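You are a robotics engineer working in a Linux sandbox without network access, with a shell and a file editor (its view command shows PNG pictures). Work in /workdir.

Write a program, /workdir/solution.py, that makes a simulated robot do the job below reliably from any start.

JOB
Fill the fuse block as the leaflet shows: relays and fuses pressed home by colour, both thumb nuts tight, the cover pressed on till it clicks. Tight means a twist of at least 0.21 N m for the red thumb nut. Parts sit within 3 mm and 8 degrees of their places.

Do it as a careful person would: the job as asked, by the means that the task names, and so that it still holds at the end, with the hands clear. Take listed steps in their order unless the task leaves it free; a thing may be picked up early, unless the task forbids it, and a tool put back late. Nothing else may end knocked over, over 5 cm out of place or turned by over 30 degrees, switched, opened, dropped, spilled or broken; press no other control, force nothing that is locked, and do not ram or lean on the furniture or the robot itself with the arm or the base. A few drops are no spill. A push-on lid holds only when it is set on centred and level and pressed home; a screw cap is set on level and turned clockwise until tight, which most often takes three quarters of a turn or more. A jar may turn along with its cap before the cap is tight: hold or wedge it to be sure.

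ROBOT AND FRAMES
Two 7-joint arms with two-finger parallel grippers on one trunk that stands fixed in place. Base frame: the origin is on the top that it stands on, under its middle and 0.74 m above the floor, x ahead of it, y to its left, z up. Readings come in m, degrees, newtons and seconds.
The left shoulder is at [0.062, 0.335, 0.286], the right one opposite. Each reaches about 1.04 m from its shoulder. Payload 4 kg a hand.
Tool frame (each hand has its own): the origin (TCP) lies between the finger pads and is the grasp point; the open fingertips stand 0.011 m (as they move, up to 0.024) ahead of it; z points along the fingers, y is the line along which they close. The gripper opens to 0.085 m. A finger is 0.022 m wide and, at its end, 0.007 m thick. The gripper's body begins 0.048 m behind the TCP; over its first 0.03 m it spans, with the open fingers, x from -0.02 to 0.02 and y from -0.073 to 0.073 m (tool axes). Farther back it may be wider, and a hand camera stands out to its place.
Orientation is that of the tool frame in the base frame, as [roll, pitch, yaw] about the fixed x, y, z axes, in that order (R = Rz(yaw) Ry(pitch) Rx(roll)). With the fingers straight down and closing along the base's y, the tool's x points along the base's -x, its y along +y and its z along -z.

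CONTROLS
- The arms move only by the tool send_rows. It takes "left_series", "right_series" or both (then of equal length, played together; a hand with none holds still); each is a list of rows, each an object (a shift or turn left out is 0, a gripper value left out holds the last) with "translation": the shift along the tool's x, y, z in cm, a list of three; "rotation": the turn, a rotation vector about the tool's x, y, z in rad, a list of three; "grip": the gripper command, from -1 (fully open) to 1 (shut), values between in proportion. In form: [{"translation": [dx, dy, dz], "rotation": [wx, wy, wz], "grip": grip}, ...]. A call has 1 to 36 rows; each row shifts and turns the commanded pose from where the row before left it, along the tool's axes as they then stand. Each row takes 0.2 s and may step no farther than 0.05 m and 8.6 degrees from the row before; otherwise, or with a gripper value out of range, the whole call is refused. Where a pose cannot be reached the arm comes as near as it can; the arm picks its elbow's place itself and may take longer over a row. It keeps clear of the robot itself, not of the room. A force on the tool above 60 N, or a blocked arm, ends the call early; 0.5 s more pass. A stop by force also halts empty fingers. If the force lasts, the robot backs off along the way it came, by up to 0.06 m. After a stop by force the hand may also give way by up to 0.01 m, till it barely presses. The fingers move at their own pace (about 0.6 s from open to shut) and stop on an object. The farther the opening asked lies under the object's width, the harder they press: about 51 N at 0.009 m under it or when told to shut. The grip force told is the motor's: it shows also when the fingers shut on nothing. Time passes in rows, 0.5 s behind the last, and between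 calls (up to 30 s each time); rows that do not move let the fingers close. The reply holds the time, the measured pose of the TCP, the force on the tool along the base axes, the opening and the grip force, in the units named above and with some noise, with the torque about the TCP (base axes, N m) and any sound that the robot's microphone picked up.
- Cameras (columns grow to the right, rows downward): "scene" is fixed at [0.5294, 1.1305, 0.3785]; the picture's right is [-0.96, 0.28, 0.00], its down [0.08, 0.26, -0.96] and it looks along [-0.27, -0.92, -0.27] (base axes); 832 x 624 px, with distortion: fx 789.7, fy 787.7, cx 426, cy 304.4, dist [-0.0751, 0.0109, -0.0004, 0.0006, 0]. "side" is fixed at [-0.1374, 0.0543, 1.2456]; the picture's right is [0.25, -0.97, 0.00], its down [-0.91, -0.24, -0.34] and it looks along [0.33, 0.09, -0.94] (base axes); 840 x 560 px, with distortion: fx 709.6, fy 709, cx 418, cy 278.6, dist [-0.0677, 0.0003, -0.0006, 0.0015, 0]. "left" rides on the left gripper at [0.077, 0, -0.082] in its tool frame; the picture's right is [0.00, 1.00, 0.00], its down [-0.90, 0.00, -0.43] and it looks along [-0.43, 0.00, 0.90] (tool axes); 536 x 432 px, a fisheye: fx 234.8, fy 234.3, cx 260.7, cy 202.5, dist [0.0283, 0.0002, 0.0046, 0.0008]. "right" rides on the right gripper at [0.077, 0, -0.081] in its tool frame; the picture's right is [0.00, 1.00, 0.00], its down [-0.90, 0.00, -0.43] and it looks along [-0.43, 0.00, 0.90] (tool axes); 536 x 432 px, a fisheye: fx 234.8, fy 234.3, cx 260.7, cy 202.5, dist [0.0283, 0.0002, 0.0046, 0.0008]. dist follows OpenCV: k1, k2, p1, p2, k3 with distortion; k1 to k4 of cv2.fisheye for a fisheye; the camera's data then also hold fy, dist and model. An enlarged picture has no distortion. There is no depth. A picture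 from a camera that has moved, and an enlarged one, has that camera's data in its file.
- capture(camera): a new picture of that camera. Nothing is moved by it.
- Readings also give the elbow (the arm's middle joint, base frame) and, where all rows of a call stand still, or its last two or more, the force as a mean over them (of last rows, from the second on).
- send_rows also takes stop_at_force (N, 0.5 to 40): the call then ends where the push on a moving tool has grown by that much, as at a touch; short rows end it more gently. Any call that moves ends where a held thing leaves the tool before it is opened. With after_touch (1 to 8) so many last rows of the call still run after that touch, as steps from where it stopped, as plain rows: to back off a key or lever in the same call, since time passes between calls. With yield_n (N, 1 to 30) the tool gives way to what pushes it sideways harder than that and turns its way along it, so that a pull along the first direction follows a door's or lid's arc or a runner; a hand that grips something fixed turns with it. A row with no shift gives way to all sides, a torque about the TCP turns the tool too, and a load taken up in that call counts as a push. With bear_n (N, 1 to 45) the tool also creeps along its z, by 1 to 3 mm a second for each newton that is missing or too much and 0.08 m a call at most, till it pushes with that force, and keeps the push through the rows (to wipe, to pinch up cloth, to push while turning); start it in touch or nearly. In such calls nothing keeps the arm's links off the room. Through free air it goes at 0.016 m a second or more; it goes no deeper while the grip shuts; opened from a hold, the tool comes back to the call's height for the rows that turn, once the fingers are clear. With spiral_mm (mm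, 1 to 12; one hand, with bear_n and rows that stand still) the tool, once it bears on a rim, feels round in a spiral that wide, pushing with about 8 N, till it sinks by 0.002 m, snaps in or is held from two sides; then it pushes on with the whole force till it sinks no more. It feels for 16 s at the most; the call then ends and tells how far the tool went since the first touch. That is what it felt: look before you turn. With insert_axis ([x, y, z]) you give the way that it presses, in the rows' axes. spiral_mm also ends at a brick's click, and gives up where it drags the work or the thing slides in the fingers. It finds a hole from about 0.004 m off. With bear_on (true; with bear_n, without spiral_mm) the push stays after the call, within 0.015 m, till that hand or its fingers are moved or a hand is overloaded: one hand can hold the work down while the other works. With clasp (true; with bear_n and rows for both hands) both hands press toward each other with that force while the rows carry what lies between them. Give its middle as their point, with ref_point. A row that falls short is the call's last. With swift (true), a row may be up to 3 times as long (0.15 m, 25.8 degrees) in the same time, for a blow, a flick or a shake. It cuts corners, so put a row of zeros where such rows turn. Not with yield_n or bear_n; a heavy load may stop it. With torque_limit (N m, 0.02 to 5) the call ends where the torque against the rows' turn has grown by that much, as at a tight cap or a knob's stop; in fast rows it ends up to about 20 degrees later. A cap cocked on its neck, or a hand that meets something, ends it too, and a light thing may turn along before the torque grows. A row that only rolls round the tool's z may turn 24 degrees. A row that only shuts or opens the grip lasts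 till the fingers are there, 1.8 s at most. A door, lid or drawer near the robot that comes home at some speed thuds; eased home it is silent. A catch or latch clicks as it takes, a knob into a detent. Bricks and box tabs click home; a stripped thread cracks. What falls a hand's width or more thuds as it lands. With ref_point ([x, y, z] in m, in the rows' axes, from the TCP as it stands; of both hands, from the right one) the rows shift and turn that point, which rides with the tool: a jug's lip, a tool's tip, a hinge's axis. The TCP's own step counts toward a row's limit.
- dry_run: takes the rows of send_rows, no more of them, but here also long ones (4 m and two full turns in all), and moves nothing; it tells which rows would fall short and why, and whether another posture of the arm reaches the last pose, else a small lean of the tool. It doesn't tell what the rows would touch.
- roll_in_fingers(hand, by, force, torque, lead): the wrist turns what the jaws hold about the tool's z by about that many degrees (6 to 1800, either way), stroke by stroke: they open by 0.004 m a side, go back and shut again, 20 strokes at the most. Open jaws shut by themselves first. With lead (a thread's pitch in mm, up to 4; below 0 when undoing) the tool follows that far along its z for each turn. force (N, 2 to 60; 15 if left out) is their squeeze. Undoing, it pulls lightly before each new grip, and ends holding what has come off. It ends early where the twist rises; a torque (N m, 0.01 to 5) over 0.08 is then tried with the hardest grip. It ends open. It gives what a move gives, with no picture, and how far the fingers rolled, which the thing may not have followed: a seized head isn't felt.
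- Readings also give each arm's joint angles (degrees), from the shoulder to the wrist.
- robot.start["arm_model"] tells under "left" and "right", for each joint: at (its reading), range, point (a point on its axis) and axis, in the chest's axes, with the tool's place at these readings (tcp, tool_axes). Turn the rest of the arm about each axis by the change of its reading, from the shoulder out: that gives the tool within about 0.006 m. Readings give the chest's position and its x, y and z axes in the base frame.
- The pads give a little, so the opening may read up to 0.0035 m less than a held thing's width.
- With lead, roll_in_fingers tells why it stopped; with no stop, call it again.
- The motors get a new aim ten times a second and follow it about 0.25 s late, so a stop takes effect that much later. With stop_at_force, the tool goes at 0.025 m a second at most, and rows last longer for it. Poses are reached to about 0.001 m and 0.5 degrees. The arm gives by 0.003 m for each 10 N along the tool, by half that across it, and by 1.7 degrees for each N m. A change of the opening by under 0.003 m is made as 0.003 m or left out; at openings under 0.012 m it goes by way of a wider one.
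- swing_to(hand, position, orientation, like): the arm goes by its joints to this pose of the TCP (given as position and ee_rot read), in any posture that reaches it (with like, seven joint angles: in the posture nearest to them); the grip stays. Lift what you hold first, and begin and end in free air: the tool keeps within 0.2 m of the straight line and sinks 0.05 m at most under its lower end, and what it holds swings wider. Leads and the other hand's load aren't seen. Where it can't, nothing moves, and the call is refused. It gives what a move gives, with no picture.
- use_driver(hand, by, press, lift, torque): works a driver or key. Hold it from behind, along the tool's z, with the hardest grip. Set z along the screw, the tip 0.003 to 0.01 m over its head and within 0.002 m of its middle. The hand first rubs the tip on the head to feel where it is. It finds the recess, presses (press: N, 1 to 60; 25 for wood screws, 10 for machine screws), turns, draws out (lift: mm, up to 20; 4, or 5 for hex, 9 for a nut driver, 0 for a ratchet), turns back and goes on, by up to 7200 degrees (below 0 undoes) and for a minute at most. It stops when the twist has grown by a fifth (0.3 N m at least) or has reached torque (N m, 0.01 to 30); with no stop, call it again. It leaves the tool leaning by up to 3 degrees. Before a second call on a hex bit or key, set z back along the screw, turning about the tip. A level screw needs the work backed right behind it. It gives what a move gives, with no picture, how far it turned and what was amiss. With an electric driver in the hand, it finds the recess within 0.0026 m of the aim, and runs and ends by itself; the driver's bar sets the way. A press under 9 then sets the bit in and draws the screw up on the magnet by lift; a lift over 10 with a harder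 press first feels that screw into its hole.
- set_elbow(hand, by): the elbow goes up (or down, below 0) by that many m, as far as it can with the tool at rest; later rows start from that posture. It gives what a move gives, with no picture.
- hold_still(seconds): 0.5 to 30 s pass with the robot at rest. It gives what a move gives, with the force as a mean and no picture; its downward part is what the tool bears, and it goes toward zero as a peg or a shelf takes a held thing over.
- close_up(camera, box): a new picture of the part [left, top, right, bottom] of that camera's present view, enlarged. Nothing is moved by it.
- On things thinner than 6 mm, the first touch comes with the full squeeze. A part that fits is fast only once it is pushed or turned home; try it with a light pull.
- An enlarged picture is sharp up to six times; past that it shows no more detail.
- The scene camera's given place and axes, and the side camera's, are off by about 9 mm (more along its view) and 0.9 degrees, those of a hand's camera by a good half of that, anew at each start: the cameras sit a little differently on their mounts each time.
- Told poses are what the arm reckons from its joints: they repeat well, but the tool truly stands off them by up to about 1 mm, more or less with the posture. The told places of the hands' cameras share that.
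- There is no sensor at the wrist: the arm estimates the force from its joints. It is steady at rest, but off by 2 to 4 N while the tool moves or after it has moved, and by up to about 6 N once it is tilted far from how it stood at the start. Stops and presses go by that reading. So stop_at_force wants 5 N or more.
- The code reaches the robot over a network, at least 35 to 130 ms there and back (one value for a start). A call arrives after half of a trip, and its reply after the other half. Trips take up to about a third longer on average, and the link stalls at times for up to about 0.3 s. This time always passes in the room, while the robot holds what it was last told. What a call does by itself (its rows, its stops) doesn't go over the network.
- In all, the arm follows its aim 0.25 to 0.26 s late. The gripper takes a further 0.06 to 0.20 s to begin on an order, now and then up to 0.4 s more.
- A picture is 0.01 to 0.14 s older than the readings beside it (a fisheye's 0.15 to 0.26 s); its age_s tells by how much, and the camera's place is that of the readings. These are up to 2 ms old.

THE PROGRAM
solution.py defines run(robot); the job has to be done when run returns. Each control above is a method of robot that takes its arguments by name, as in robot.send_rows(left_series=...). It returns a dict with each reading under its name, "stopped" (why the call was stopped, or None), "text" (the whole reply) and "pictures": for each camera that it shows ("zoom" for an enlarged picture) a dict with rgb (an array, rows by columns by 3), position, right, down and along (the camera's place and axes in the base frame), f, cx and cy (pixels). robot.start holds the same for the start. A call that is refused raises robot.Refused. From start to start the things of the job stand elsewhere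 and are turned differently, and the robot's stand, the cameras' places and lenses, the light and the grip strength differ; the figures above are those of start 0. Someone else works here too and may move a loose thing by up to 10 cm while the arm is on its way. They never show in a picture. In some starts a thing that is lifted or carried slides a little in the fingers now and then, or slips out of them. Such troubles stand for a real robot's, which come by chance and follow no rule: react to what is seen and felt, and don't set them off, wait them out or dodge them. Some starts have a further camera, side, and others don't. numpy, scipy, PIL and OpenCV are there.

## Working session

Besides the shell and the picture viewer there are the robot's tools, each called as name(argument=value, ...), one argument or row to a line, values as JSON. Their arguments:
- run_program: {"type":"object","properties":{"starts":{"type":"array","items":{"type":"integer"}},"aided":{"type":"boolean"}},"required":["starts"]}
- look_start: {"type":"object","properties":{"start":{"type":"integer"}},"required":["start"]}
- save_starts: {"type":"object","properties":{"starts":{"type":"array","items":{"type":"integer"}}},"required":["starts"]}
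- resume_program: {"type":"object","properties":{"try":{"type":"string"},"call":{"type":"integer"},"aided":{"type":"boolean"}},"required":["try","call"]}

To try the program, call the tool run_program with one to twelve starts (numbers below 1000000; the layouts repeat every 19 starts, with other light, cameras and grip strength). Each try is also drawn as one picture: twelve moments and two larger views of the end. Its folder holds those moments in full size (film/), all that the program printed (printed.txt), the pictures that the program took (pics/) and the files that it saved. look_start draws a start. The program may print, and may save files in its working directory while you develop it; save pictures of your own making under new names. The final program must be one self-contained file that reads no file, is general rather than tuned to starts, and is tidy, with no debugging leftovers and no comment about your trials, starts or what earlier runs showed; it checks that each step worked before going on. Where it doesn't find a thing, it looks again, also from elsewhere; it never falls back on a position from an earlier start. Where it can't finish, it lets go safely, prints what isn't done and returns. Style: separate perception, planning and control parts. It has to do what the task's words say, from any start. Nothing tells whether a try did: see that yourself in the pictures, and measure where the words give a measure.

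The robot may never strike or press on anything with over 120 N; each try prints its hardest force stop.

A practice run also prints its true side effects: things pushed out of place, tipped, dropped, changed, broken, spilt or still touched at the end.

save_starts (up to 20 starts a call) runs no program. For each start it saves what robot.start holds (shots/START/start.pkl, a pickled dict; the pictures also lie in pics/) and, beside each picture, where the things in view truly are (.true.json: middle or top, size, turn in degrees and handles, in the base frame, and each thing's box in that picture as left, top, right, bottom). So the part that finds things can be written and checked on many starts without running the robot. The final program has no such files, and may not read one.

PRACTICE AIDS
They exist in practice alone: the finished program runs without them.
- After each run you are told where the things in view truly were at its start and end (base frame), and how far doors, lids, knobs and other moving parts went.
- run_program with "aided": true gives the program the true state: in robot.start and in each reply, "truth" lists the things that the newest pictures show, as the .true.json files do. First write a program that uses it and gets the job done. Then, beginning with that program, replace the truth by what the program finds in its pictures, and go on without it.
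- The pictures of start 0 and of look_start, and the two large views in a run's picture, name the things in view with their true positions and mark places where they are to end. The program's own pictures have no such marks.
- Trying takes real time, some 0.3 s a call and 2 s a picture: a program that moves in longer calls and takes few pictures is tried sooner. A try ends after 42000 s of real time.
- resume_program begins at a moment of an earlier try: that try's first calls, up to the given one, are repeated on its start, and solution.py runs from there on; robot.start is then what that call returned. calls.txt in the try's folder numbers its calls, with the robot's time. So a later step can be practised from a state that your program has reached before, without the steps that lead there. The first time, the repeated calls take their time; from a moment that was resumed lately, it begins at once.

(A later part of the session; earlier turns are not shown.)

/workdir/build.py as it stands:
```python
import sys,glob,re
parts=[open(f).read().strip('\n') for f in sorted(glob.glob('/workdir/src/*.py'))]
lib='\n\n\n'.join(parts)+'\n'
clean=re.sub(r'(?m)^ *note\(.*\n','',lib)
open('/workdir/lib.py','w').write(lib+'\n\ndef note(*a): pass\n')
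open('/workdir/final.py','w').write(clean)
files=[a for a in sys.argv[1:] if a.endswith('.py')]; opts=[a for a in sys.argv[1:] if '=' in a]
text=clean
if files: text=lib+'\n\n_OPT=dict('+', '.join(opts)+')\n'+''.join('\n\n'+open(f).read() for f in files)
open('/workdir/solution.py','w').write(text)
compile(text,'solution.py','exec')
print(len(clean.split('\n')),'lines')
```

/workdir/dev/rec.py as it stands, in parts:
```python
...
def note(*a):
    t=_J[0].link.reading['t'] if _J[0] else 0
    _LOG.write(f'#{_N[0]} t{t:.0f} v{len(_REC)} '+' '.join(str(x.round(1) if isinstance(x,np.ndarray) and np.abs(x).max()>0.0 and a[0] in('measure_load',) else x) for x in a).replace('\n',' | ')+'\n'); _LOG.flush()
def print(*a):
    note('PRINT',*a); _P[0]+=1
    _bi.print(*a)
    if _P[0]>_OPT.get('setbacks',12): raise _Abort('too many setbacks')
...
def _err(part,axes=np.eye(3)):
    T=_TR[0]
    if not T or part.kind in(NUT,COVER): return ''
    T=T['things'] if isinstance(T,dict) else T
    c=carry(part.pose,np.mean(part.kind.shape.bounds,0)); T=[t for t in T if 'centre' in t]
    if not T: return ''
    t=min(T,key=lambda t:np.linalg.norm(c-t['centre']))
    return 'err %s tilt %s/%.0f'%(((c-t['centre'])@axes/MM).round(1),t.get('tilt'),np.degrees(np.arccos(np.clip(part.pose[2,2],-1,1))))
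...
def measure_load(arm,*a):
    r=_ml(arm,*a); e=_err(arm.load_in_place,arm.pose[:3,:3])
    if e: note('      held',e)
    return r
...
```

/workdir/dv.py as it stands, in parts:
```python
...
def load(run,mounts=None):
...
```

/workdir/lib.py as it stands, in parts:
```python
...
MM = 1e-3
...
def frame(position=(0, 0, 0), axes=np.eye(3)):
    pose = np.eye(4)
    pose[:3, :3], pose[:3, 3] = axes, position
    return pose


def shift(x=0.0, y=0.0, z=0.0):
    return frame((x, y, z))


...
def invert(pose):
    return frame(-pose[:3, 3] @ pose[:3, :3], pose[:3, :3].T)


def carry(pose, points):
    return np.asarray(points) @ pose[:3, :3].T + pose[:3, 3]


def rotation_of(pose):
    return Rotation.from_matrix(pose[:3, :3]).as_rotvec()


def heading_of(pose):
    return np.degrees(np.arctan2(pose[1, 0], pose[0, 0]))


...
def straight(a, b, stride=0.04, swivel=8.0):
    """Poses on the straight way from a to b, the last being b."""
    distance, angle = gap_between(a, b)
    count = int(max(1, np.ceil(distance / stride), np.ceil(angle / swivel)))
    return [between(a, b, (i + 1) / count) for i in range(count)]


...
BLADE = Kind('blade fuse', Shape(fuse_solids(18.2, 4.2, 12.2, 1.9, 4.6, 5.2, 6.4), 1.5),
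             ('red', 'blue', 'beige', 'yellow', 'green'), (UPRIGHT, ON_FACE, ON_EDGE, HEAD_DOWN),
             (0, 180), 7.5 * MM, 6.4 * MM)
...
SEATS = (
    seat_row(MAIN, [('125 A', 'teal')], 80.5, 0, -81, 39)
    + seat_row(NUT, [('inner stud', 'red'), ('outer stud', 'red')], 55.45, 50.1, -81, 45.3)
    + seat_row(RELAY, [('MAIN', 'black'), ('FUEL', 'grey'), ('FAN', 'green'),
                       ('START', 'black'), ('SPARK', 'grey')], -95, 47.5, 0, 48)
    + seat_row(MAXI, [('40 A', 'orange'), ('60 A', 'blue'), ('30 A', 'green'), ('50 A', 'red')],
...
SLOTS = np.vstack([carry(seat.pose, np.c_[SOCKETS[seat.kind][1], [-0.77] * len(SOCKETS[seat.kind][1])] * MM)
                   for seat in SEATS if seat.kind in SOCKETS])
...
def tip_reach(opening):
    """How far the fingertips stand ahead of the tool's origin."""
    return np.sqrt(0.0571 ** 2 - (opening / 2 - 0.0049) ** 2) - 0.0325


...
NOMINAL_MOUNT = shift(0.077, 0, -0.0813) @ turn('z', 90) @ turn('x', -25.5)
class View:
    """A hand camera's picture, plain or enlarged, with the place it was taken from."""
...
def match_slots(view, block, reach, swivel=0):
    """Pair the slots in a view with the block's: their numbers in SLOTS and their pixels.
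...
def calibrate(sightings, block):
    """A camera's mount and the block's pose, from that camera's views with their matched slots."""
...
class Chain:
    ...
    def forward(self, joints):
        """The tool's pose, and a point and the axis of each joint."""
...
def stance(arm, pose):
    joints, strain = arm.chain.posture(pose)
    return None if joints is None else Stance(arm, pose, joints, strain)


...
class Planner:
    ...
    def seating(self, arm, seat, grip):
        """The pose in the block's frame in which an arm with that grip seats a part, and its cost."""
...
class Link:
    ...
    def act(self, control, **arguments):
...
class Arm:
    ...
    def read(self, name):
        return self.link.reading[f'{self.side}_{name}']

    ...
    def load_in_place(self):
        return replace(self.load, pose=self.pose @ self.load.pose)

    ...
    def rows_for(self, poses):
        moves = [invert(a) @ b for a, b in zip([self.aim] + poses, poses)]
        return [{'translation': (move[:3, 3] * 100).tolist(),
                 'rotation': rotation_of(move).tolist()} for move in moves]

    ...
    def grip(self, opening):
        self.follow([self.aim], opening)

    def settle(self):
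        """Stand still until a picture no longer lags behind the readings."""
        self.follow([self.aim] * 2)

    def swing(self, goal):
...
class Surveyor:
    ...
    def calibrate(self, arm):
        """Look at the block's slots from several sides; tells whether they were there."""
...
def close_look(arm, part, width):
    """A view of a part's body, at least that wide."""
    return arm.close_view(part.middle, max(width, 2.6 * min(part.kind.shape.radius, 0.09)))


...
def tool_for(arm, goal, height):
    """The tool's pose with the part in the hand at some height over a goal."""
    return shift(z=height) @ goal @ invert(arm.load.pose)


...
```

```bash
cd /workdir && ./lg 019 120 | cut -d' ' -f4-
```

```text
measure_load right 1 moved [ 0.   0.4 -0. ] ang 0.7 q 0.81
      held err [0.8 0.6 1.8] tilt 1/1
R free 0 1.5 at [-0.2  1.8  8.2] F [0.52, 0.21, 1.38] clicks 0
R F0 at [-0.3  2.3  6.4] F [0.0, -0.77, 3.49] clicks 0
R F4 at [-0.3  2.3  5.5] F [-1.55, -0.11, 6.86] clicks 0
R F8 at [-0.3  2.2  4.9] F [-0.7, 0.28, 10.37] clicks 0
R F12 at [-0.4  2.2  4.5] F [0.51, 1.38, 12.91] clicks 0
R F16 at [-0.1  2.2  4.3] F [0.19, 0.46, 17.45] clicks 0
R F20 at [-0.   2.2  4.3] F [0.06, 0.26, 21.26] clicks 0
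R F24 at [-0.1  2.   3.9] F [0.14, 0.57, 24.94] clicks 0
R F28 at [0.3 1.9 3.8] F [0.62, -0.43, 29.27] clicks 0
R F32 at [0.4 1.8 3.7] F [-0.15, 0.75, 31.72] clicks 0
    send_rows right F [0.3, 0.8, 29.6] w 0.0052 heard: snap
R F36 at [ 0.1  1.6 -0.9] F [-0.23, -0.1, 32.06] clicks 1
R relax at [ 0.4  1.6 -1.5] F [-2.13, -1.09, 2.49] clicks 1
R pull 5 at [ 0.4  1.6 -1.5] F [-2.67, -0.8, -3.35] clicks 1
R pull 10 at [ 0.4  1.6 -1.4] F [-2.79, -0.05, -8.87] clicks 1
R pull 15 at [ 0.4  1.6 -1.4] F [-2.25, -0.67, -11.38] clicks 1
R pull 20 at [ 0.4  1.6 -1.4] F [-2.61, -2.16, -10.67] clicks 1
R pull 25 at [ 0.4  1.6 -1.4] F [-2.85, -1.04, -10.24] clicks 1
R pull 30 at [ 0.4  1.6 -1.3] F [-2.83, -0.81, -11.39] clicks 1
    send_rows right F [-2.0, -1.6, -3.5] w 0.0052 stopped in row 5 (right hand): the arm was blocked; the 
R pull 35 at [ 0.4  1.6 -1.3] F [-2.67, -0.53, -10.17] clicks 1
R pull 40 at [ 0.4  1.6 -1.3] F [-1.65, -1.65, -7.68] clicks 1
R pull 45 at [ 0.4  1.6 -1.3] F [-2.12, -4.08, -9.73] clicks 1
measure_load right 1 moved [-0.2  0.  -0. ] ang 1.0 q 0.76
      held err [0.5 0.6 1.8] tilt 0/1
R free 0 0.7 at [ 0.2  1.5 -1.2] F [2.54, 6.16, 15.95] clicks 1
R F0 at [ 0.2  1.4 -1.2] F [1.84, 3.75, 20.43] clicks 1
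R F4 at [ 0.3  1.4 -1.3] F [1.94, 3.81, 24.23] clicks 1
R F8 at [ 0.2  1.4 -1.3] F [1.96, 2.95, 28.93] clicks 1
R F12 at [ 0.2  1.3 -1.5] F [0.69, 2.02, 32.6] clicks 1
    send_rows right F [-0.8, -1.5, -3.1] w 0.0052 stopped in row 5 (right hand): the arm was blocked; the 
R F16 at [ 0.2  1.  -1.9] F [0.77, 1.9, 35.28] clicks 1
R F20 at [ 0.3  1.1 -1.9] F [-0.21, -0.49, 2.77] clicks 1
R F24 at [ 0.2  1.1 -1.9] F [-0.06, -1.47, 7.2] clicks 1
R F28 at [ 0.3  1.1 -1.9] F [0.17, -1.05, 10.66] clicks 1
R F32 at [ 0.3  1.1 -1.9] F [-0.44, -1.33, 13.78] clicks 1
R F36 at [ 0.3  1.1 -1.9] F [-0.52, -1.73, 18.72] clicks 1
R F40 at [ 0.3  1.1 -1.9] F [-0.31, -1.34, 22.24] clicks 1
R F44 at [ 0.3  1.1 -1.9] F [-0.37, -2.48, 27.27] clicks 1
R relax at [ 0.3  1.2 -1.9] F [-1.54, -5.93, -5.69] clicks 1
R pull 5 at [ 0.3  1.2 -1.9] F [-1.53, -5.42, -10.21] clicks 1
R pull 10 at [ 0.3  1.1 -1.8] F [-1.15, -4.33, -10.32] clicks 1
R pull 15 at [ 0.1  1.1 -2. ] F [-1.18, -4.0, -10.99] clicks 1
R pull 20 at [ 0.1  1.1 -2. ] F [-0.18, -4.03, -10.54] clicks 1
R pull 25 at [ 0.1  1.  -1.9] F [0.19, -2.77, -10.47] clicks 1
    send_rows right F [0.5, -0.7, -2.2] w 0.0052 stopped in row 5 (right hand): the arm was blocked; the c
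R pull 30 at [ 0.1  1.1 -1.9] F [-0.36, -3.14, -10.49] clicks 1
R pull 35 at [ 0.1  1.1 -1.9] F [0.36, -1.1, -7.65] clicks 1
R pull 40 at [ 0.2  1.1 -1.9] F [-0.12, -1.92, -11.1] clicks 1
R pull 45 at [ 0.1  1.1 -1.9] F [-0.93, -3.33, -10.12] clicks 1
measure_load right 1 moved [-0.2 -0.  -0.1] ang 0.8 q 0.75
      held err [0.  0.4 2.4] tilt 0/1
R free 0 2.3 at [-0.   1.  -1.8] F [1.27, 0.51, 11.95] clicks 1
R F0 at [ 0.   0.9 -1.8] F [1.58, 1.33, 14.46] clicks 1
R F4 at [-0.   0.9 -1.8] F [1.49, 0.47, 19.43] clicks 1
R F8 at [-0.   0.9 -1.8] F [0.89, -1.61, 23.54] clicks 1
R F12 at [ 0.   0.9 -1.9] F [1.45, -0.35, 27.19] clicks 1
R F16 at [ 0.1  1.  -1.9] F [1.07, -1.95, 32.32] clicks 1
R F20 at [ 0.1  0.9 -2.1] F [1.14, -3.23, 36.3] clicks 1
    send_rows right F [-0.4, -2.1, -2.6] w 0.0052 stopped in row 5 (right hand): the arm was blocked; the 
R F24 at [ 0.3  0.9 -2.7] F [0.48, -3.07, 39.7] clicks 1
R F28 at [ 0.3  1.  -2.7] F [0.09, -1.28, 4.02] clicks 1
R F32 at [ 0.3  0.9 -2.7] F [-0.17, -2.1, 8.12] clicks 1
R F36 at [ 0.3  1.1 -2.7] F [-0.15, -2.16, 11.78] clicks 1
R F40 at [ 0.3  1.  -2.8] F [0.68, -1.87, 14.49] clicks 1
R F44 at [ 0.3  1.1 -2.8] F [0.48, -2.62, 19.56] clicks 1
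R relax at [ 0.3  1.  -2.7] F [-0.59, -3.48, -9.81] clicks 1
R pull 5 at [ 0.2  0.8 -2.7] F [-1.13, -3.27, -9.62] clicks 1
R pull 10 at [ 0.2  0.8 -2.6] F [-1.23, -3.56, -9.75] clicks 1
R pull 15 at [ 0.3  0.8 -2.5] F [-1.86, -2.45, -9.82] clicks 1
    send_rows right F [-0.6, -1.7, -3.4] w 0.0052 stopped in row 5 (right hand): the arm was blocked; the 
R pull 20 at [ 0.3  0.8 -2.5] F [-0.87, -2.05, -10.64] clicks 1
R pull 25 at [ 0.2  0.8 -2.5] F [-0.63, -1.65, -8.06] clicks 1
R pull 30 at [ 0.2  0.7 -2.5] F [-0.54, -1.56, -10.98] clicks 1
R pull 35 at [ 0.2  0.8 -2.5] F [-1.41, -3.12, -9.47] clicks 1
R pull 40 at [ 0.2  0.7 -2.4] F [-0.59, -3.83, -10.35] clicks 1
R pull 45 at [ 0.1  0.7 -2.4] F [-0.5, -2.78, -10.32] clicks 1
measure_load right 1 moved [-0.5 -0.  -0.4] ang 0.6 q 0.80
      held err [-0.4  0.3  2.5] tilt 1/1
R free 0 -0.5 at [-0.1  0.4 -1.8] F [2.14, 6.34, -0.22] clicks 1
R F0 at [-0.1  0.4 -1.8] F [1.56, 4.42, 4.06] clicks 1
R F4 at [-0.   0.4 -1.8] F [1.76, 4.37, 7.82] clicks 1
R F8 at [-0.1  0.4 -1.9] F [1.81, 4.44, 11.76] clicks 1
R F12 at [-0.1  0.4 -1.9] F [1.24, 6.07, 14.47] clicks 1
R F16 at [-0.1  0.4 -1.9] F [1.41, 4.1, 19.87] clicks 1
R F20 at [-0.1  0.4 -2. ] F [1.3, 3.35, 23.55] clicks 1
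R F24 at [-0.1  0.4 -2. ] F [1.29, 3.63, 26.93] clicks 1
R F28 at [-0.1  0.4 -2.1] F [2.16, 3.32, 31.81] clicks 1
    send_rows right F [0.2, -1.2, -2.7] w 0.0052 stopped in row 5 (right hand): the arm was blocked; the c
R F32 at [-0.2  0.4 -2.4] F [1.9, 2.83, 35.5] clicks 1
R F36 at [-0.1  0.4 -2.3] F [0.79, -0.02, 3.14] clicks 1
R F40 at [-0.1  0.4 -2.4] F [0.93, -1.1, 7.86] clicks 1
R F44 at [-0.1  0.4 -2.4] F [1.17, -0.59, 11.42] clicks 1
R relax at [-0.1  0.4 -2.3] F [-0.35, -6.15, -9.43] clicks 1
R pull 5 at [ 0.   0.4 -2.1] F [-1.02, -6.81, -7.9] clicks 1
R pull 10 at [ 0.1  0.4 -2.1] F [-0.66, -6.36, -8.49] clicks 1
    send_rows right F [0.1, -2.0, -2.1] w 0.0052 stopped in row 5 (right hand): the arm was blocked; the c
R pull 15 at [ 0.1  0.4 -2.1] F [-0.35, -5.29, -9.35] clicks 1
R pull 20 at [ 0.1  0.5 -2.1] F [-0.22, -2.53, -7.99] clicks 1
R pull 25 at [ 0.1  0.3 -2. ] F [-0.59, -4.28, -9.31] clicks 1
R pull 30 at [ 0.1  0.4 -1.9] F [0.13, -4.28, -9.3] clicks 1
R pull 35 at [ 0.1  0.4 -1.9] F [0.32, -3.42, -8.75] clicks 1
R pull 40 at [ 0.1  0.4 -1.9] F [0.64, -2.77, -9.58] clicks 1
R pull 45 at [ 0.1  0.4 -1.9] F [0.7, -1.7, -9.77] clicks 1
measure_load right 1 moved [-0.  0. -0.] ang 0.5 q 0.83
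      held err [-0.4  0.3  2.6] tilt 2/1
R free 0.8 1.5 at [ 0.   0.4 -1.8] F [0.83, 3.79, -2.47] clicks 1
R F0 at [ 0.   0.4 -1.8] F [0.12, 2.44, 3.82] clicks 1
R F4 at [-0.   0.3 -1.8] F [0.35, 2.97, 7.68] clicks 1
R F8 at [-0.   0.4 -1.8] F [-0.46, 1.77, 12.96] clicks 1
R F12 at [ 0.   0.3 -1.8] F [-0.14, 2.46, 16.46] clicks 1
R F16 at [ 0.   0.4 -1.9] F [-0.33, 1.46, 20.17] clicks 1
R F20 at [ 0.1  0.3 -1.9] F [-0.39, 1.14, 25.32] clicks 1
R F24 at [ 0.   0.3 -2. ] F [-1.06, 1.95, 28.14] clicks 1
R F28 at [ 0.   0.3 -2. ] F [-0.79, 0.77, 32.86] clicks 1
R F32 at [ 0.1  0.4 -2.2] F [-0.25, 0.79, 35.58] clicks 1
R F36 at [ 0.   0.1 -2.5] F [0.7, 2.02, 38.61] clicks 1
R F40 at [-0.1 -0.2 -3.1] F [0.26, 0.38, 43.05] clicks 1
    send_rows right F [0.4, 0.8, 0.5] w 0.0052 stopped in row 5 (right hand): the arm was blocked; the com
R F44 at [ 0.  -0.3 -3.6] F [1.72, 2.79, 46.47] clicks 1
R relax at [ 0.1 -0.  -3.5] F [-1.3, -3.06, -9.17] clicks 1
    send_rows right F [-1.4, -3.2, -4.2] w 0.0052 stopped in row 5 (right hand): the arm was blocked; the 
R pull 5 at [ 0.2  0.  -3.2] F [-1.32, -2.46, -10.13] clicks 1
R pull 10 at [ 0.3  0.1 -3.2] F [-1.55, -3.18, -8.87] clicks 1
R pull 15 at [ 0.2  0.1 -3.2] F [-1.32, -1.99, -10.69] clicks 1
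R pull 20 at [ 0.2  0.  -3.2] F [-2.08, -2.87, -9.33] clicks 1
R pull 25 at [ 0.2  0.1 -3.1] F [-1.11, -2.47, -10.07] clicks 1
R pull 30 at [ 0.2  0.1 -3.1] F [-0.72, -2.34, -10.79] clicks 1
R pull 35 at [ 0.2  0.1 -3. ] F [-0.66, -0.78, -9.39] clicks 1
    send_rows right F [-1.7, -1.2, -3.4] w 0.0052 stopped in row 5 (right hand): the arm was blocked; the 
R pull 40 at [ 0.1  0.1 -3. ] F [-0.69, -0.43, -10.4] clicks 1
R pull 45 at [ 0.1  0.1 -3. ] F [-1.79, -1.23, -7.43] clicks 1
END real 177 cpu 2
```

```bash
cd /workdir && cat > dev/t_blade4.py <<'E'
def _test(J):
    arm=J.arms[1]; seat=[s for s in SEATS if s.kind is BLADE][0]
    pose,_=J.planner.seating(arm,seat,arm.load_grip); goal=arm.block@pose
    W=np.array([1,1,1,1,2,2,2])*0.92e-3
    def at(dx,dy,h): return shift(dx*MM,dy*MM,0)@tool_for(arm,goal,h*MM)
    def loaded(T,F,q):
        tool,p,a=arm.chain.forward(q); pt=carry(tool,[0,0,0.03])
        dq=W*(np.cross(a,pt-p)@np.array([0,0,F]))
        return shift(z=-F*0.35*MM)@arm.chain.forward(q-np.degrees(dq))[0]@invert(tool)@T
    def rep(): return '%s %s'%(((arm.load_in_place.pose-goal)[:3,3]/MM).round(1),np.round(arm.link.reading.get('right_mean force') or arm.read('force'),0))
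    def go(T,n=3):
        rows=arm.rows_for(straight(arm.aim,T,4*MM)+[T]*n); r=arm.link.act('send_rows',right_series=rows); arm.aim=arm.pose if r['stopped'] else T
    arm.swing(stance(arm,at(0,0,12)))
    measure_load(arm,[arm])
    for dx,dy in [(x,1.3) for x in (0,-3,-2,-1.4,-0.8,0.8,1.4,2,3)]+[(0,y) for y in (-3,-2,-1,3.5,4.5,5.5)]+[(0,1.3)]:
        go(at(dx,dy,10)); go(at(dx,dy,8)); q=arm.joints; out=[]
        for F in (3,10,20):
            go(loaded(at(dx,dy,5.3),F,q)); out.append(rep())
        note('R',dx,dy,*out)
        go(arm.pose)
        if (dx,dy)!=(0,1.3) or _N[0]<420: go(shift(z=6*MM)@arm.aim)
    measure_load(arm,[arm])
    part=replace(arm.load,pose=arm.load_in_place.pose); arm.grip(0.012); go(shift(z=14*MM)@arm.aim); close_look(arm,part,0.06); note(_err(part))
    arm.grip(0); top=carry(part.pose,[0,0,12.2*MM]); T=frame(top,arm.aim[:3,:3])@shift(z=-tip_reach(0)); go(shift(z=3*MM)@T); q=arm.joints
    z0=T[2,3]
    for F in range(0,56,5):
        go(loaded(T,F,q)); note('P',F,((arm.pose-T)[:3,3]/MM).round(1),arm.link.reading.get('right_mean force'),arm.link.clicks)
        if arm.link.clicks or np.linalg.norm((arm.pose-T)[:2,3])>2*MM: break
    go(arm.pose); go(shift(z=15*MM)@arm.aim); arm.grip(0.02); arm.settle(); close_look(arm,part,0.06); note(_err(part))
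E
python build.py dev/rec.py dev/t_blade4.py 'resume=(15,397,81)'
```

```text
2370 lines
```

resume_program(
  try="015_start21",
  call=397,
  aided=true,
)

```text
start 21: the program ran to its end; ended at 1192 s after 125 calls; force stops 0; side effects: none; picture: runs/020_start21/film.png
truly, at the start (base frame, m): main fuse middle [0.385, -0.223, 0.028], turned -85.0 degrees; black plug-in relay middle [0.428, -0.135, 0.025], turned -85.0 degrees; grey plug-in relay middle [0.419, -0.04, 0.025], turned -85.0 degrees; green plug-in relay middle [0.432, -0.183, 0.025], turned -85.0 degrees; black plug-in relay middle [0.436, -0.231, 0.025], turned -85.0 degrees; grey plug-in relay middle [0.424, -0.088, 0.025], turned -85.0 degrees; orange maxi fuse middle [0.368, -0.124, 0.023], turned -85.0 degrees; blue maxi fuse middle [0.361, -0.041, 0.023], turned -85.0 degrees; green maxi fuse middle [0.372, -0.166, 0.023], turned -85.0 degrees; red maxi fuse middle [0.365, -0.083, 0.023], turned -85.0 degrees; red blade fuse middle [0.09, -0.051, 0.002], turned -125.0 degrees; blue blade fuse middle [0.367, 0.04, 0.002], turned -41.0 degrees; beige blade fuse middle [0.318, -0.186, 0.021], turned -85.0 degrees; yellow blade fuse middle [0.277, 0.037, 0.002], turned -16.0 degrees; blue blade fuse middle [0.121, -0.101, 0.002], turned 174.0 degrees; green blade fuse middle [0.128, 0.075, 0.002], turned -57.0 degrees
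truly, at the end (base frame, m): main fuse middle [0.277, 0.108, 0.045], turned -90.0 degrees; black plug-in relay middle [0.359, 0.286, 0.055], turned -90.0 degrees; grey plug-in relay middle [0.359, 0.238, 0.056], turned -90.0 degrees; green plug-in relay middle [0.359, 0.19, 0.055], turned -90.0 degrees; black plug-in relay middle [0.359, 0.142, 0.055], turned -90.0 degrees; grey plug-in relay middle [0.359, 0.094, 0.056], turned -90.0 degrees; orange maxi fuse middle [0.3, 0.293, 0.055], turned -90.0 degrees; blue maxi fuse middle [0.3, 0.254, 0.054], turned -90.0 degrees; green maxi fuse middle [0.3, 0.215, 0.054], turned -90.0 degrees; red maxi fuse middle [0.3, 0.176, 0.054], turned -90.0 degrees; red blade fuse middle [0.263, 0.3, 0.052], turned 90.0 degrees; beige blade fuse middle [0.318, -0.186, 0.021], turned -85.0 degrees; blue blade fuse middle [0.121, -0.101, 0.002], turned 174.0 degrees; red thumb nut middle [0.277, 0.134, 0.055], turned 137.0 degrees; red thumb nut middle [0.277, 0.083, 0.055], turned 123.0 degrees; clear cover middle [0.224, 0.599, 0.039], turned 172.0 degrees
```

```bash
cd /workdir && ./lg 020 180 | cut -d' ' -f4-
```

```text
measure_load right 1 moved [ 0.   0.4 -0. ] ang 0.7 q 0.81
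      held err [0.8 0.6 1.8] tilt 1/1
R 0 1.3 [-0.1  1.7  5.8] [ 0. -0.  5.] [-0.2  1.8  4.7] [-0.  2. 10.] [-0.1  1.9  4.3] [ 1.  0. 19.]
R -3 1.3 [-3.   1.1  5.4] [-1. -0.  5.] [-2.9  1.1  5.4] [ 1. -1. 12.] [-3.   1.1  5.4] [-0.  0. 22.]
R -2 1.3 [-1.3  1.2  5.9] [ 1. -0.  5.] [-1.4  1.6  4.8] [ 0.  0. 10.] [-1.2  1.7  4. ] [ 2.  1. 18.]
R -1.4 1.3 [-1.2  1.7  5.7] [1. 1. 5.] [-1.2  1.6  4.7] [ 1.  2. 10.] [-1.2  1.6  3.9] [ 1.  2. 18.]
R -0.8 1.3 [-0.6  1.3  5.7] [-1. -1.  5.] [-0.7  1.5  4.6] [-1. -0. 10.] [-0.4  1.7  3.9] [ 1.  1. 18.]
R 0.8 1.3 [1.1 2.  4.8] [ 1. -0.  4.] [1.1 1.9 4.8] [ 0.  0. 11.] [1.1 1.9 4.8] [-1. -1. 21.]
R 1.4 1.3 [1.1 1.6 5.5] [ 0. -1.  4.] [0.7 1.8 4.5] [-0. -0. 10.] [0.8 1.8 3.7] [-1. -1. 18.]
R 2 1.3 [1.2 1.9 5.2] [-1. -1.  4.] [1.4 1.8 4.4] [0. 0. 9.] [1.2 1.9 3.7] [-0. -0. 19.]
R 3 1.3 [3.5 1.6 4.6] [0. 2. 3.] [3.3 1.5 4.5] [ 1.  0. 12.] [3.1 1.6 4.5] [-0. -2. 20.]
R 0 -3 [ 0.  -3.   4.5] [1. 1. 4.] [ 0.1 -2.8  4.5] [ 2.  1. 11.] [ 0.  -2.8  4.5] [ 0. -0. 21.]
R 0 -2 [ 0.5 -1.4  4.5] [ 0. -0.  3.] [ 0.5 -1.5  4.5] [ 0.  0. 11.] [ 0.5 -1.4  4.5] [ 0. -2. 20.]
R 0 -1 [0.1 0.1 5. ] [0. 2. 3.] [ 0.  -0.2  4.2] [ 1.  2. 10.] [ 0.  -0.2  4.2] [-0.  1. 20.]
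R 0 3.5 [-0.1  4.3  4.2] [ 1. -0.  3.] [0.1 4.3 4.2] [-1.  1. 10.] [0.  4.3 4.2] [-0. -2. 20.]
R 0 4.5 [0.7 5.4 4.3] [0. 1. 3.] [0.8 5.4 4.3] [ 0.  1. 11.] [0.8 5.4 4.3] [-1. -1. 21.]
R 0 5.5 [0.1 6.4 4.4] [0. 1. 3.] [0.1 6.4 4.4] [0. 2. 9.] [0.1 6.4 4.3] [ 0.  0. 19.]
R 0 1.3 [0.  2.4 5.1] [0. 2. 4.] [0.2 2.1 4.2] [2. 2. 9.] [0.1 2.  3.2] [-0.  2. 19.]
measure_load right 1 moved [-0.4  0.  -0.3] ang 1.1 q 0.84
      held err [-0.3  0.3  2.3] tilt 1/1
err [ 0.3 -0.4 -2.3] tilt 1/1
P 0 [-0.1  2.   1.7] [1.04, 1.24, 2.81] 0
err [ 0.3 -0.4 -2.3] tilt 1/1
END real 184 cpu 1
```

```bash
cd /workdir && ./py - <<'E'
from dv import *
d=pickle.load(open('runs/015_start21/rec.pkl','rb'))
print({k:(v[:3,3]*1000,heading_of(v)) for k,v in d['blocks'].items()})
for k,m in d['mounts'].items(): print(k,(invert(NOMINAL_MOUNT)@m)[:3,3]*1000,np.degrees(rotation_of(invert(NOMINAL_MOUNT)@m)))
seen={}
for r in d['views'][60:84]:
    T=r['truth']; T=T['things'] if isinstance(T,dict) else T
    for t in T:
        if 'centre' in t and t['centre'][2]>0.04 and t['centre'][2]<0.06: seen[(t['name'],tuple(np.round(t['centre'],2)))]=t
for t in seen.values(): print({k:v for k,v in t.items() if k!='box'})
print(T[0].keys() if T else None, type(r['truth']))
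E
cat dev/ba.py | head -40
```

```text
{'left': (array([358.51, 189.95,   0.  ]), np.float64(-90.18730585419736)), 'right': (array([358.38, 190.03,   0.  ]), np.float64(-89.98659597620671))}
left [ 1.47  1.95 -1.  ] [-0.21  0.16 -0.01]
right [-1.51 -6.71  1.56] [ 0.12 -0.17 -0.48]
{'name': 'main fuse', 'centre': [0.277, 0.108, 0.045], 'size': [0.068, 0.017, 0.011], 'yaw': -90.0, 'tilt': 0, 'foot_top_z': [0.039, 0.05]}
{'name': 'black plug-in relay', 'centre': [0.359, 0.286, 0.055], 'size': [0.028, 0.028, 0.036], 'yaw': -90.0, 'tilt': 0, 'foot_top_z': [0.037, 0.073]}
{'name': 'grey plug-in relay', 'centre': [0.359, 0.238, 0.056], 'size': [0.028, 0.028, 0.036], 'yaw': -90.0, 'tilt': 2, 'foot_top_z': [0.037, 0.074]}
{'name': 'green plug-in relay', 'centre': [0.359, 0.19, 0.055], 'size': [0.028, 0.028, 0.036], 'yaw': -90.0, 'tilt': 1, 'foot_top_z': [0.037, 0.074]}
{'name': 'black plug-in relay', 'centre': [0.359, 0.142, 0.055], 'size': [0.028, 0.028, 0.036], 'yaw': -90.0, 'tilt': 1, 'foot_top_z': [0.037, 0.074]}
{'name': 'grey plug-in relay', 'centre': [0.359, 0.094, 0.056], 'size': [0.028, 0.028, 0.036], 'yaw': -90.0, 'tilt': 2, 'foot_top_z': [0.037, 0.075]}
{'name': 'orange maxi fuse', 'centre': [0.3, 0.293, 0.055], 'size': [0.029, 0.009, 0.034], 'yaw': -90.0, 'tilt': 2, 'foot_top_z': [0.037, 0.072]}
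{'name': 'blue maxi fuse', 'centre': [0.3, 0.254, 0.054], 'size': [0.029, 0.009, 0.034], 'yaw': -90.0, 'tilt': 1, 'foot_top_z': [0.037, 0.071]}
{'name': 'green maxi fuse', 'centre': [0.3, 0.215, 0.054], 'size': [0.029, 0.009, 0.034], 'yaw': -90.0, 'tilt': 0, 'foot_top_z': [0.037, 0.071]}
{'name': 'red maxi fuse', 'centre': [0.3, 0.176, 0.054], 'size': [0.029, 0.009, 0.034], 'yaw': -90.0, 'tilt': 1, 'foot_top_z': [0.037, 0.072]}
{'name': 'red blade fuse', 'centre': [0.263, 0.3, 0.051], 'size': [0.019, 0.005, 0.019], 'yaw': 90.0, 'tilt': 2, 'foot_top_z': [0.042, 0.061]}
{'name': 'red blade fuse', 'centre': [0.278, 0.272, 0.041], 'size': [0.019, 0.005, 0.019], 'yaw': 121.0, 'tilt': 118, 'foot_top_z': [0.034, 0.047]}
dict_keys(['name', 'centre', 'size', 'yaw', 'tilt', 'foot_top_z']) <class 'list'>
from dv import *
import sys
d=pickle.load(open(glob.glob(f'runs/{sys.argv[1]}*/rec.pkl')[0],'rb'))
for side in('left','right'):
    S=[]
    for i,r in enumerate(d['views']):
        if r['side']==side and r['tag'].split('/')[-1] in('calibrate','line_up','look_at'):
            v=mkview(d,i); sl,px=match_slots(v,d['blocks'][side],4*MM)
            if len(sl)>=3: S.append((i,r,v,sl,px))
    B=d['blocks'][side]; print(side,'mount',(invert(NOMINAL_MOUNT)@d['mounts'][side])[:3,3]/MM,np.degrees(rotation_of(invert(NOMINAL_MOUNT)@d['mounts'][side])),'block',B[:2,3]/MM)
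    for i,r,v,sl,px in S:
        P=carry(B,SLOTS[sl])
        def f(x): return (v.project(P+x*MM)-px).ravel()
        x=least_squares(f,np.zeros(3),loss='soft_l1').x
        o=np.array([v.on_level(p,q[2]) for p,q in zip(px,P)])-P
        print(i,r['tag'][-9:],len(sl),'tool',(r['tool'][:3,3]/MM).round(),'yaw %.0f lean %.0f'%(heading_of(r['tool']),np.degrees(np.arccos(-r['tool'][2,2]))),'level off',(np.median(o,0)[:2]/MM).round(1),'3d',x.round(1),'rms %.2f'%np.sqrt(np.mean(f(x)**2)))
```

```bash
cd /workdir && cat src/30_view.py src/32_fit.py
```

```text
# ======================================================================================
# Perception: pictures
# ======================================================================================

NOMINAL_MOUNT = shift(0.077, 0, -0.0813) @ turn('z', 90) @ turn('x', -25.5)


class View:
    """A hand camera's picture, plain or enlarged, with the place it was taken from."""

    def __init__(self, picture, tool, mount, opening, gains=(1, 1, 1)):
        self.rgb, self.gains = picture['rgb'], gains
        self.focal = np.array([picture['f'], picture.get('fy', picture['f'])])
        self.centre = np.array([picture['cx'], picture['cy']])
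        self.fisheye = picture['dist'] if picture.get('model') == 'fisheye' else None
        self.size = np.array(self.rgb.shape[1::-1])
        self.tool, self.camera = tool, tool @ mount
        self.hands = [(hand_shape(opening), tool)]
        self.edge_maps = {}

    @property
    def eye(self):
        return self.camera[:3, 3]

    @property
    def colours(self):
        """The picture without the camera's colour cast."""
        return self.rgb * np.float32(self.gains)

    def project(self, points):
        local = (np.asarray(points) - self.eye) @ self.camera[:3, :3]
        if self.fisheye is None:
            return local[..., :2] / np.maximum(local[..., 2:], 1e-6) * self.focal + self.centre
        radius = np.maximum(np.linalg.norm(local[..., :2], axis=-1, keepdims=True), 1e-9)
        angle = np.arctan2(radius, local[..., 2:])
        bent = angle * np.polyval([*self.fisheye[::-1], 1], angle ** 2)
        return local[..., :2] / radius * bent * self.focal + self.centre

    def on_level(self, pixels, height):
        """Where the rays through these pixels of an enlarged picture meet a level plane."""
        flat = (np.asarray(pixels) - self.centre) / self.focal
        rays = np.concatenate([flat, np.ones_like(flat[..., :1])], -1) @ self.camera[:3, :3].T
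        return self.eye + rays * (height - self.eye[2]) / rays[..., 2:]

    def scale(self, point):
        """Pixels per metre at a point."""
        return self.focal[0] / ((point - self.eye) @ self.camera[:3, 2])

    def holds(self, pixels, border=0):
        return np.all((pixels >= border) & (pixels <= self.size - 1 - border), axis=-1)

    def cover(self, point_sets, grown=0):
        """A mask of the pixels inside the outline of any of the convex sets of points."""
        mask = np.zeros(self.rgb.shape[:2], np.uint8)
        for points in point_sets:
            ahead = points[(points - self.eye) @ self.camera[:3, 2] > 0.02]
            if len(ahead) > 2:
                cv2.fillConvexPoly(mask, cv2.convexHull(np.int32(self.project(ahead).round())), 1)
        if grown:
            mask = (cv2.dilate if grown > 0 else cv2.erode)(mask, round_kernel(abs(grown)))
        return mask > 0

    def edge_map(self, blur=0):
        """The colour gradients' tensor (xx, xy, yy), relative to the brightness around."""
        if blur not in self.edge_maps:
            if blur:
                self.edge_maps[blur] = cv2.GaussianBlur(self.edge_map(), (0, 0), blur)
            else:
                image = cv2.GaussianBlur(self.rgb.astype(np.float32), (0, 0), 0.8)
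                level = cv2.blur(image.mean(2), (15, 15))[..., None] + 25
                x, y = (cv2.Sobel(image, -1, *order) / (8 * level) for order in ((1, 0), (0, 1)))
                self.edge_maps[0] = np.dstack([(x * x).sum(2), (x * y).sum(2), (y * y).sum(2)])
        return self.edge_maps[blur]


def round_kernel(radius):
    return cv2.getStructuringElement(cv2.MORPH_ELLIPSE, (2 * max(1, round(radius)) + 1,) * 2)


def solids_of(bodies, role=None):
    return [carry(pose, np.vstack(solid.rings)) for shape, pose in bodies
            for solid in shape.solids if role in (None, solid.role)]


def pick_pixels(image, pixels):
    """The image's values at these (column, row) positions."""
    pixels = np.asarray(pixels, np.float32)
    flat = pixels.reshape(-1, 2)
    rows = -(-len(flat) // 1024)
    grid = np.resize(flat, (rows, min(len(flat), 1024), 2))
    values = cv2.remap(image, grid, None, cv2.INTER_LINEAR, borderMode=cv2.BORDER_REPLICATE)
    return values.reshape(-1, *image.shape[2:])[:len(flat)].reshape(pixels.shape[:-1] + image.shape[2:])
# ======================================================================================
# Perception: fitting a shape to the edges in pictures
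# ======================================================================================

def hidden(points, eye, bodies, grown=0.0):
    """Which of the points the bodies, pairs of shape and pose, keep from the eye."""
    result = np.zeros(len(points), bool)
    if not len(points):
        return result
    centre = points.mean(0)
    spread, way = np.linalg.norm(points - centre, axis=1).max(), unit(eye - centre)
    for shape, pose in bodies:
        if np.linalg.norm(np.cross(carry(pose, shape.middle) - centre, way)) < spread + shape.radius:
            back = invert(pose)
            enter, leave = shape.crossings(carry(back, points), carry(back, eye), grown)
            result |= ((enter < leave) & (leave > 0) & (leave < 1)).any(0)
    return result


class Outline:
    """The points of a placed shape's edges that a view should show."""

    def __init__(self, shape, pose, view, blockers=()):
        eye = carry(invert(pose), view.eye)
        sight = unit(eye - shape.cores)
        first, second = (shape.firsts * sight).sum(1) > 0, (shape.seconds * sight).sum(1) > 0
        keep = np.flatnonzero((first != second) | (first & shape.creased))
        rim, owners = (first != second)[keep], shape.owners[keep]
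        bisectors = unit(shape.firsts[keep] + shape.seconds[keep])
        across = np.cross(shape.tangents[keep], sight[keep])
        lengths = shape.lengths[keep] * np.linalg.norm(across, axis=1)
        across = unit(across) * np.where((across * bisectors).sum(1) < 0, -1, 1)[:, None]
        points = shape.cores[keep] + shape.roundings[keep, None] * np.where(rim[:, None], across, bisectors)
        enter, leave = shape.crossings(points, eye)
        others = (enter < leave) & (owners != np.arange(len(enter))[:, None])
        on_body = shape.is_body[owners] & (owners >= 0)
        rim &= ~(others & (shape.is_body[:, None] == on_body)).any(0)
        points, across = carry(pose, points), across @ pose[:3, :3].T
        pixels = view.project(points)
        unhidden = ~(others & (leave > 0)).any(0)
        seen = unhidden & view.holds(pixels, 3)
        seen[seen] = ~hidden(points[seen] + 0.5 * MM * unit(view.eye - points[seen]), view.eye, blockers)
        self.in_sight = lengths[seen & on_body].sum() / max(lengths[unhidden & on_body].sum(), 1e-9)
        self.view, self.points, self.across, self.pixels = view, points[seen], across[seen], pixels[seen]
        self.body_rim = (rim & on_body)[seen]
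        self.weights = (lengths * np.where(rim, 1.0, 0.5))[seen] / MM
        step = view.project(self.points + self.across * 0.1 * MM) - self.pixels
        self.normals, self.scales = unit(step), np.linalg.norm(step, axis=1) / (0.1 * MM)

    def strength(self, offsets, blur=0.0):
        """How clearly (0 to 1) an edge runs the right way, at pixel offsets from the points."""
        xx, xy, yy = np.moveaxis(pick_pixels(self.view.edge_map(blur), self.pixels[:, None] + offsets), -1, 0)
        x, y = self.normals.T[..., None]
        contrast = np.sqrt(np.maximum((xx - yy) * (x * x - y * y) + 4 * xy * x * y, 0))
        return contrast / (contrast + 0.04)

    def match(self, reach):
        """How far outside each point the picture's edge lies, and how clear that edge is."""
        span = max(reach * np.median(self.scales), 1.5)
        steps = np.arange(-np.ceil(1.5 * span) - 1, np.ceil(1.5 * span) + 2)
        profile = self.strength(self.normals[:, None] * steps[:, None])
        before, here, after = profile[:, :-2], profile[:, 1:-1], profile[:, 2:]
        peaks = here * (here >= before) * (here >= after)
        best = np.argmax(peaks * np.exp(-0.5 * (steps[1:-1] / span) ** 2), axis=1)
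        before, here, after, peaks = (a[np.arange(len(best)), best] for a in (before, here, after, peaks))
        fraction = np.clip(0.5 * (after - before) / np.maximum(2 * here - before - after, 1e-6), -0.5, 0.5)
        return (steps[1:-1][best] + fraction) / self.scales, peaks

    def support(self):
        """For each point, 0 to 1: the picture has a clear edge right there."""
        offsets, clarity = self.match(0.6 * MM)
        tolerance = np.where(self.body_rim, 0.3, 0.45) * MM + 0.6 / self.scales
        return np.clip(clarity / 0.6, 0, 1) * np.exp(-0.5 * (offsets / tolerance) ** 2)


def fit_pose(shape, pose, views, spread, blockers=(), axes=np.eye(3), reaches=(3, 2, 1.2, 0.7, 0.5)):
    """Move a shape onto the edges that the views show.

    spread: how far it may be off, in mm along and in degrees about the given axes.
    """
    pivot = frame(carry(pose, shape.middle), axes)
    prior = 1 / np.r_[np.array(spread[:3]) * MM, np.radians(spread[3:])] ** 2
    motion, now = np.zeros(6), pose
    for reach in np.array(reaches) * MM:
        slopes, offsets, weights = [np.zeros((0, 6))], [[]], [[]]
        for view in views:
            outline = Outline(shape, now, view, [*blockers, *view.hands])
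            if len(outline.points):
                offset, clarity = outline.match(reach)
                lever = np.cross(outline.points - carry(now, shape.middle), outline.across)
                slopes.append(np.c_[outline.across @ axes, lever @ axes])
                offsets.append(offset)
                weights.append(outline.weights * clarity ** 2 / (0.4 * MM + 1.5 / outline.scales) ** 2)
        slopes, offsets, weights = map(np.concatenate, (slopes, offsets, weights))
        step = np.zeros(6)
        for _ in range(5):
            trust = weights / (1 + ((slopes @ step - offsets) / (0.4 * reach)) ** 2)
            step = np.linalg.solve(slopes.T * trust @ slopes + np.diag(prior),
                                   slopes.T @ (trust * offsets) - prior * motion)
        motion = motion + step
        now = pivot @ twist(motion) @ invert(pivot) @ pose
    return now


@dataclass
class Agreement:
    """How well a placed shape agrees with some views."""
    quality: float    # the share of its visible edges that the pictures show, its outline counting double
    gain: float       # mm of edges that are there, less those that are not
    in_sight: float   # the share of its body's edges that the best view can see


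def agreement(shape, pose, views, blockers=()):
    shown = expected = gain = in_sight = 0.0
    for view in views:
        outline = Outline(shape, pose, view, [*blockers, *view.hands])
        if len(outline.points):
            support = outline.support()
            shown += outline.weights @ support
            expected += outline.weights.sum()
            gain += outline.weights @ (support - np.where(outline.body_rim, 0.35, 0.45))
            in_sight = max(in_sight, outline.in_sight)
    return Agreement(shown / max(expected, 1.0), gain, in_sight)


def best_of(shape, poses, views, blockers=()):
    """The pose that agrees best with some views, and its quality. The first one has a small lead."""
    matches = [agreement(shape, pose, views, blockers) for pose in poses]
    best = np.argmax([match.gain + 0.04 * abs(match.gain) * (match is matches[0]) for match in matches])
    return poses[best], matches[best].quality


def slide_onto_edges(shape, pose, view, reach, blockers=()):
    """The best level shift of a shape within some reach, and what it gains."""
    outline = Outline(shape, pose, view, blockers)
    if len(outline.points) < 5:
        return pose, -np.inf
    middle = carry(pose, shape.middle)
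    grid = np.linspace(-reach, reach, 13)
    shifts = np.array([(x, y, 0) for x in grid for y in grid])
    blur = max(1, round(0.4 * (grid[1] - grid[0]) * view.scale(middle)))
    gains = outline.weights @ (outline.strength(view.project(middle + shifts) - view.project(middle), blur) - 0.3)
    return frame(shifts[gains.argmax()]) @ pose, gains.max()
```

```bash
cd /workdir && cat > dev/scale.py <<'E'
from dv import *
import lib
R=[]
for f in sorted(glob.glob('runs/012*/rec.pkl'))+['runs/015_start21/rec.pkl']:
    d=pickle.load(open(f,'rb'))
    if 'blocks' not in d: continue
    for side in('left','right'):
        B=d['blocks'].get(side); S=[]
        if B is None: continue
        for i,r in enumerate(d['views']):
            if r['side']==side and (r['tag']=='cal' or r['tag'].endswith('calibrate')):
                v=View(dict(r['meta'],rgb=cv2.imdecode(r['png'],1)),r['tool'],d['mounts'][side],r['opening']); sl,px=match_slots(v,B,4*MM); v.rgb=None
                if len(sl)>=12: S.append((v,sl,px))
        if len(S)>=4: R.append((f[5:16],side,B,d['mounts'][side],S))
pickle.dump(R,open('/tmp/cal.pkl','wb'))
S0=SLOTS.copy()
for name,side,B,M,S in R:
    out=[]
    for s in (1,1.005,1.0105,1.016):
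        lib.SLOTS=S0*[s,s,1]; m,b,e=calibrate(S,B); out.append('%.3f %s'%(e/MM,(m-NOMINAL_MOUNT)[:3,3].round(4)*1000))
    print(name,side[0],*out,sep=' | ')
E
./py dev/scale.py
```

```text
012_start19 | l | 0.174 [-1.3  2.7  1.7] | 0.136 [-1.2  2.6  0.8] | 0.134 [-1.   2.5 -0.1] | 0.175 [-0.8  2.4 -1. ]
012_start19 | r | 0.072 [-0.5  2.3  0.6] | 0.072 [-0.5  2.4 -0.5] | 0.072 [-0.5  2.4 -1.7] | 0.073 [-0.5  2.4 -2.9]
012_start21 | l | 0.163 [-1.   1.3 -1.7] | 0.091 [-0.9  1.3 -2.6] | 0.076 [-0.8  1.2 -3.5] | 0.141 [-0.7  1.1 -4.4]
012_start21 | r | 0.105 [ 5.1 -1.2  4.3] | 0.105 [ 5.1 -1.2  3.2] | 0.104 [ 5.2 -1.2  2.1] | 0.103 [ 5.2 -1.2  0.9]
012_start22 | l | 0.203 [ 4.  -6.9 -9.6] | 0.133 [  4.   -7.1 -10.5] | 0.069 [  4.2  -7.3 -11.4] | 0.110 [  4.5  -7.6 -12.4]
012_start22 | r | 0.121 [ 1.9 -0.1  0.3] | 0.119 [ 1.9 -0.1 -0.8] | 0.120 [ 1.9 -0.1 -2. ] | 0.120 [ 1.9 -0.1 -3.2]
012_start23 | l | 0.136 [-0.7  5.9  7.4] | 0.098 [-0.9  5.7  6.4] | 0.073 [-1.1  5.5  5.3] | 0.094 [-1.2  5.4  4.3]
012_start23 | r | 0.106 [-6.7  4.3  9. ] | 0.106 [-6.8  4.3  8. ] | 0.108 [-6.8  4.4  6.8] | 0.108 [-6.9  4.4  5.6]
012_start24 | l | 0.261 [ 0.2 -4.6 -2.3] | 0.201 [ 0.  -4.7 -3.2] | 0.140 [ 0.  -4.9 -4.1] | 0.096 [ 0.2 -5.2 -5.1]
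012_start24 | r | 0.090 [-6.  -1.6  8.7] | 0.092 [-6.  -1.6  7.7] | 0.093 [-6.1 -1.6  6.5] | 0.094 [-6.1 -1.6  5.4]
012_start25 | l | 0.161 [-1.1  4.3  5.9] | 0.115 [-1.2  4.4  5. ] | 0.087 [-1.2  4.4  3.9] | 0.112 [-1.1  4.5  2.9]
012_start25 | r | 0.088 [-3.8 -1.   0.3] | 0.088 [-3.8 -1.  -0.7] | 0.089 [-3.8 -1.  -2. ] | 0.088 [-3.8 -1.  -3.2]
012_start26 | l | 0.148 [ 0.4  0.5 -1.2] | 0.085 [ 0.5  0.4 -2. ] | 0.082 [ 0.7  0.3 -2.9] | 0.129 [ 0.9  0.2 -3.9]
012_start26 | r | 0.086 [2.7 0.3 4. ] | 0.089 [2.7 0.3 2.9] | 0.089 [2.7 0.3 1.7] | 0.092 [2.7 0.3 0.6]
012_start27 | l | 0.190 [-3.5  4.5  1.3] | 0.112 [-3.5  4.5  0.4] | 0.097 [-3.3  4.5 -0.5] | 0.106 [-3.2  4.4 -1.4]
012_start27 | r | 0.105 [ 2.8 -0.9 -0.9] | 0.105 [ 2.8 -0.8 -2. ] | 0.108 [ 2.8 -0.8 -3.2] | 0.109 [ 2.9 -0.8 -4.4]
012_start28 | l | 0.160 [-4.4 -5.9  8.4] | 0.102 [-4.1 -5.8  7.5] | 0.103 [-3.8 -5.8  6.5] | 0.123 [-3.5 -5.8  5.5]
012_start28 | r | 0.158 [-0.1 -0.4  6.2] | 0.154 [-0.2 -0.7  5.3] | 0.145 [-0.1 -1.   4.2] | 0.174 [-0.  -1.5  3.2]
012_start29 | l | 0.186 [ 3.3 -4.9  4.8] | 0.117 [ 3.4 -5.   3.9] | 0.074 [ 3.6 -5.2  3.1] | 0.096 [ 3.8 -5.5  2.2]
012_start29 | r | 0.091 [-1.5 -1.9  3.7] | 0.090 [-1.5 -1.9  2.7] | 0.090 [-1.5 -2.   1.5] | 0.090 [-1.5 -2.   0.3]
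012_start30 | l | 0.200 [-5.7 -2.2  6.9] | 0.133 [-5.7 -2.2  6.1] | 0.081 [-5.5 -2.4  5.2] | 0.129 [-5.3 -2.6  4.3]
012_start30 | r | 0.093 [3.2 1.2 2.9] | 0.093 [3.2 1.2 1.8] | 0.093 [3.2 1.2 0.6] | 0.094 [ 3.2  1.3 -0.5]
012_start31 | l | 0.195 [2.6 0.8 1.4] | 0.105 [2.6 0.8 0.6] | 0.088 [ 2.8  0.7 -0.4] | 0.130 [ 3.   0.6 -1.2]
012_start31 | r | 0.121 [2.3 3.3 5.9] | 0.121 [2.4 3.3 4.8] | 0.123 [2.4 3.3 3.6] | 0.121 [2.4 3.3 2.5]
015_start21 | l | 0.160 [-1.4  1.4 -1.8] | 0.113 [-1.3  1.4 -2.6] | 0.103 [-1.1  1.3 -3.6] | 0.131 [-1.   1.2 -4.5]
015_start21 | r | 0.083 [ 5.4 -1.5  4.3] | 0.084 [ 5.4 -1.5  3.2] | 0.086 [ 5.4 -1.5  2. ] | 0.088 [ 5.4 -1.5  0.9]
```

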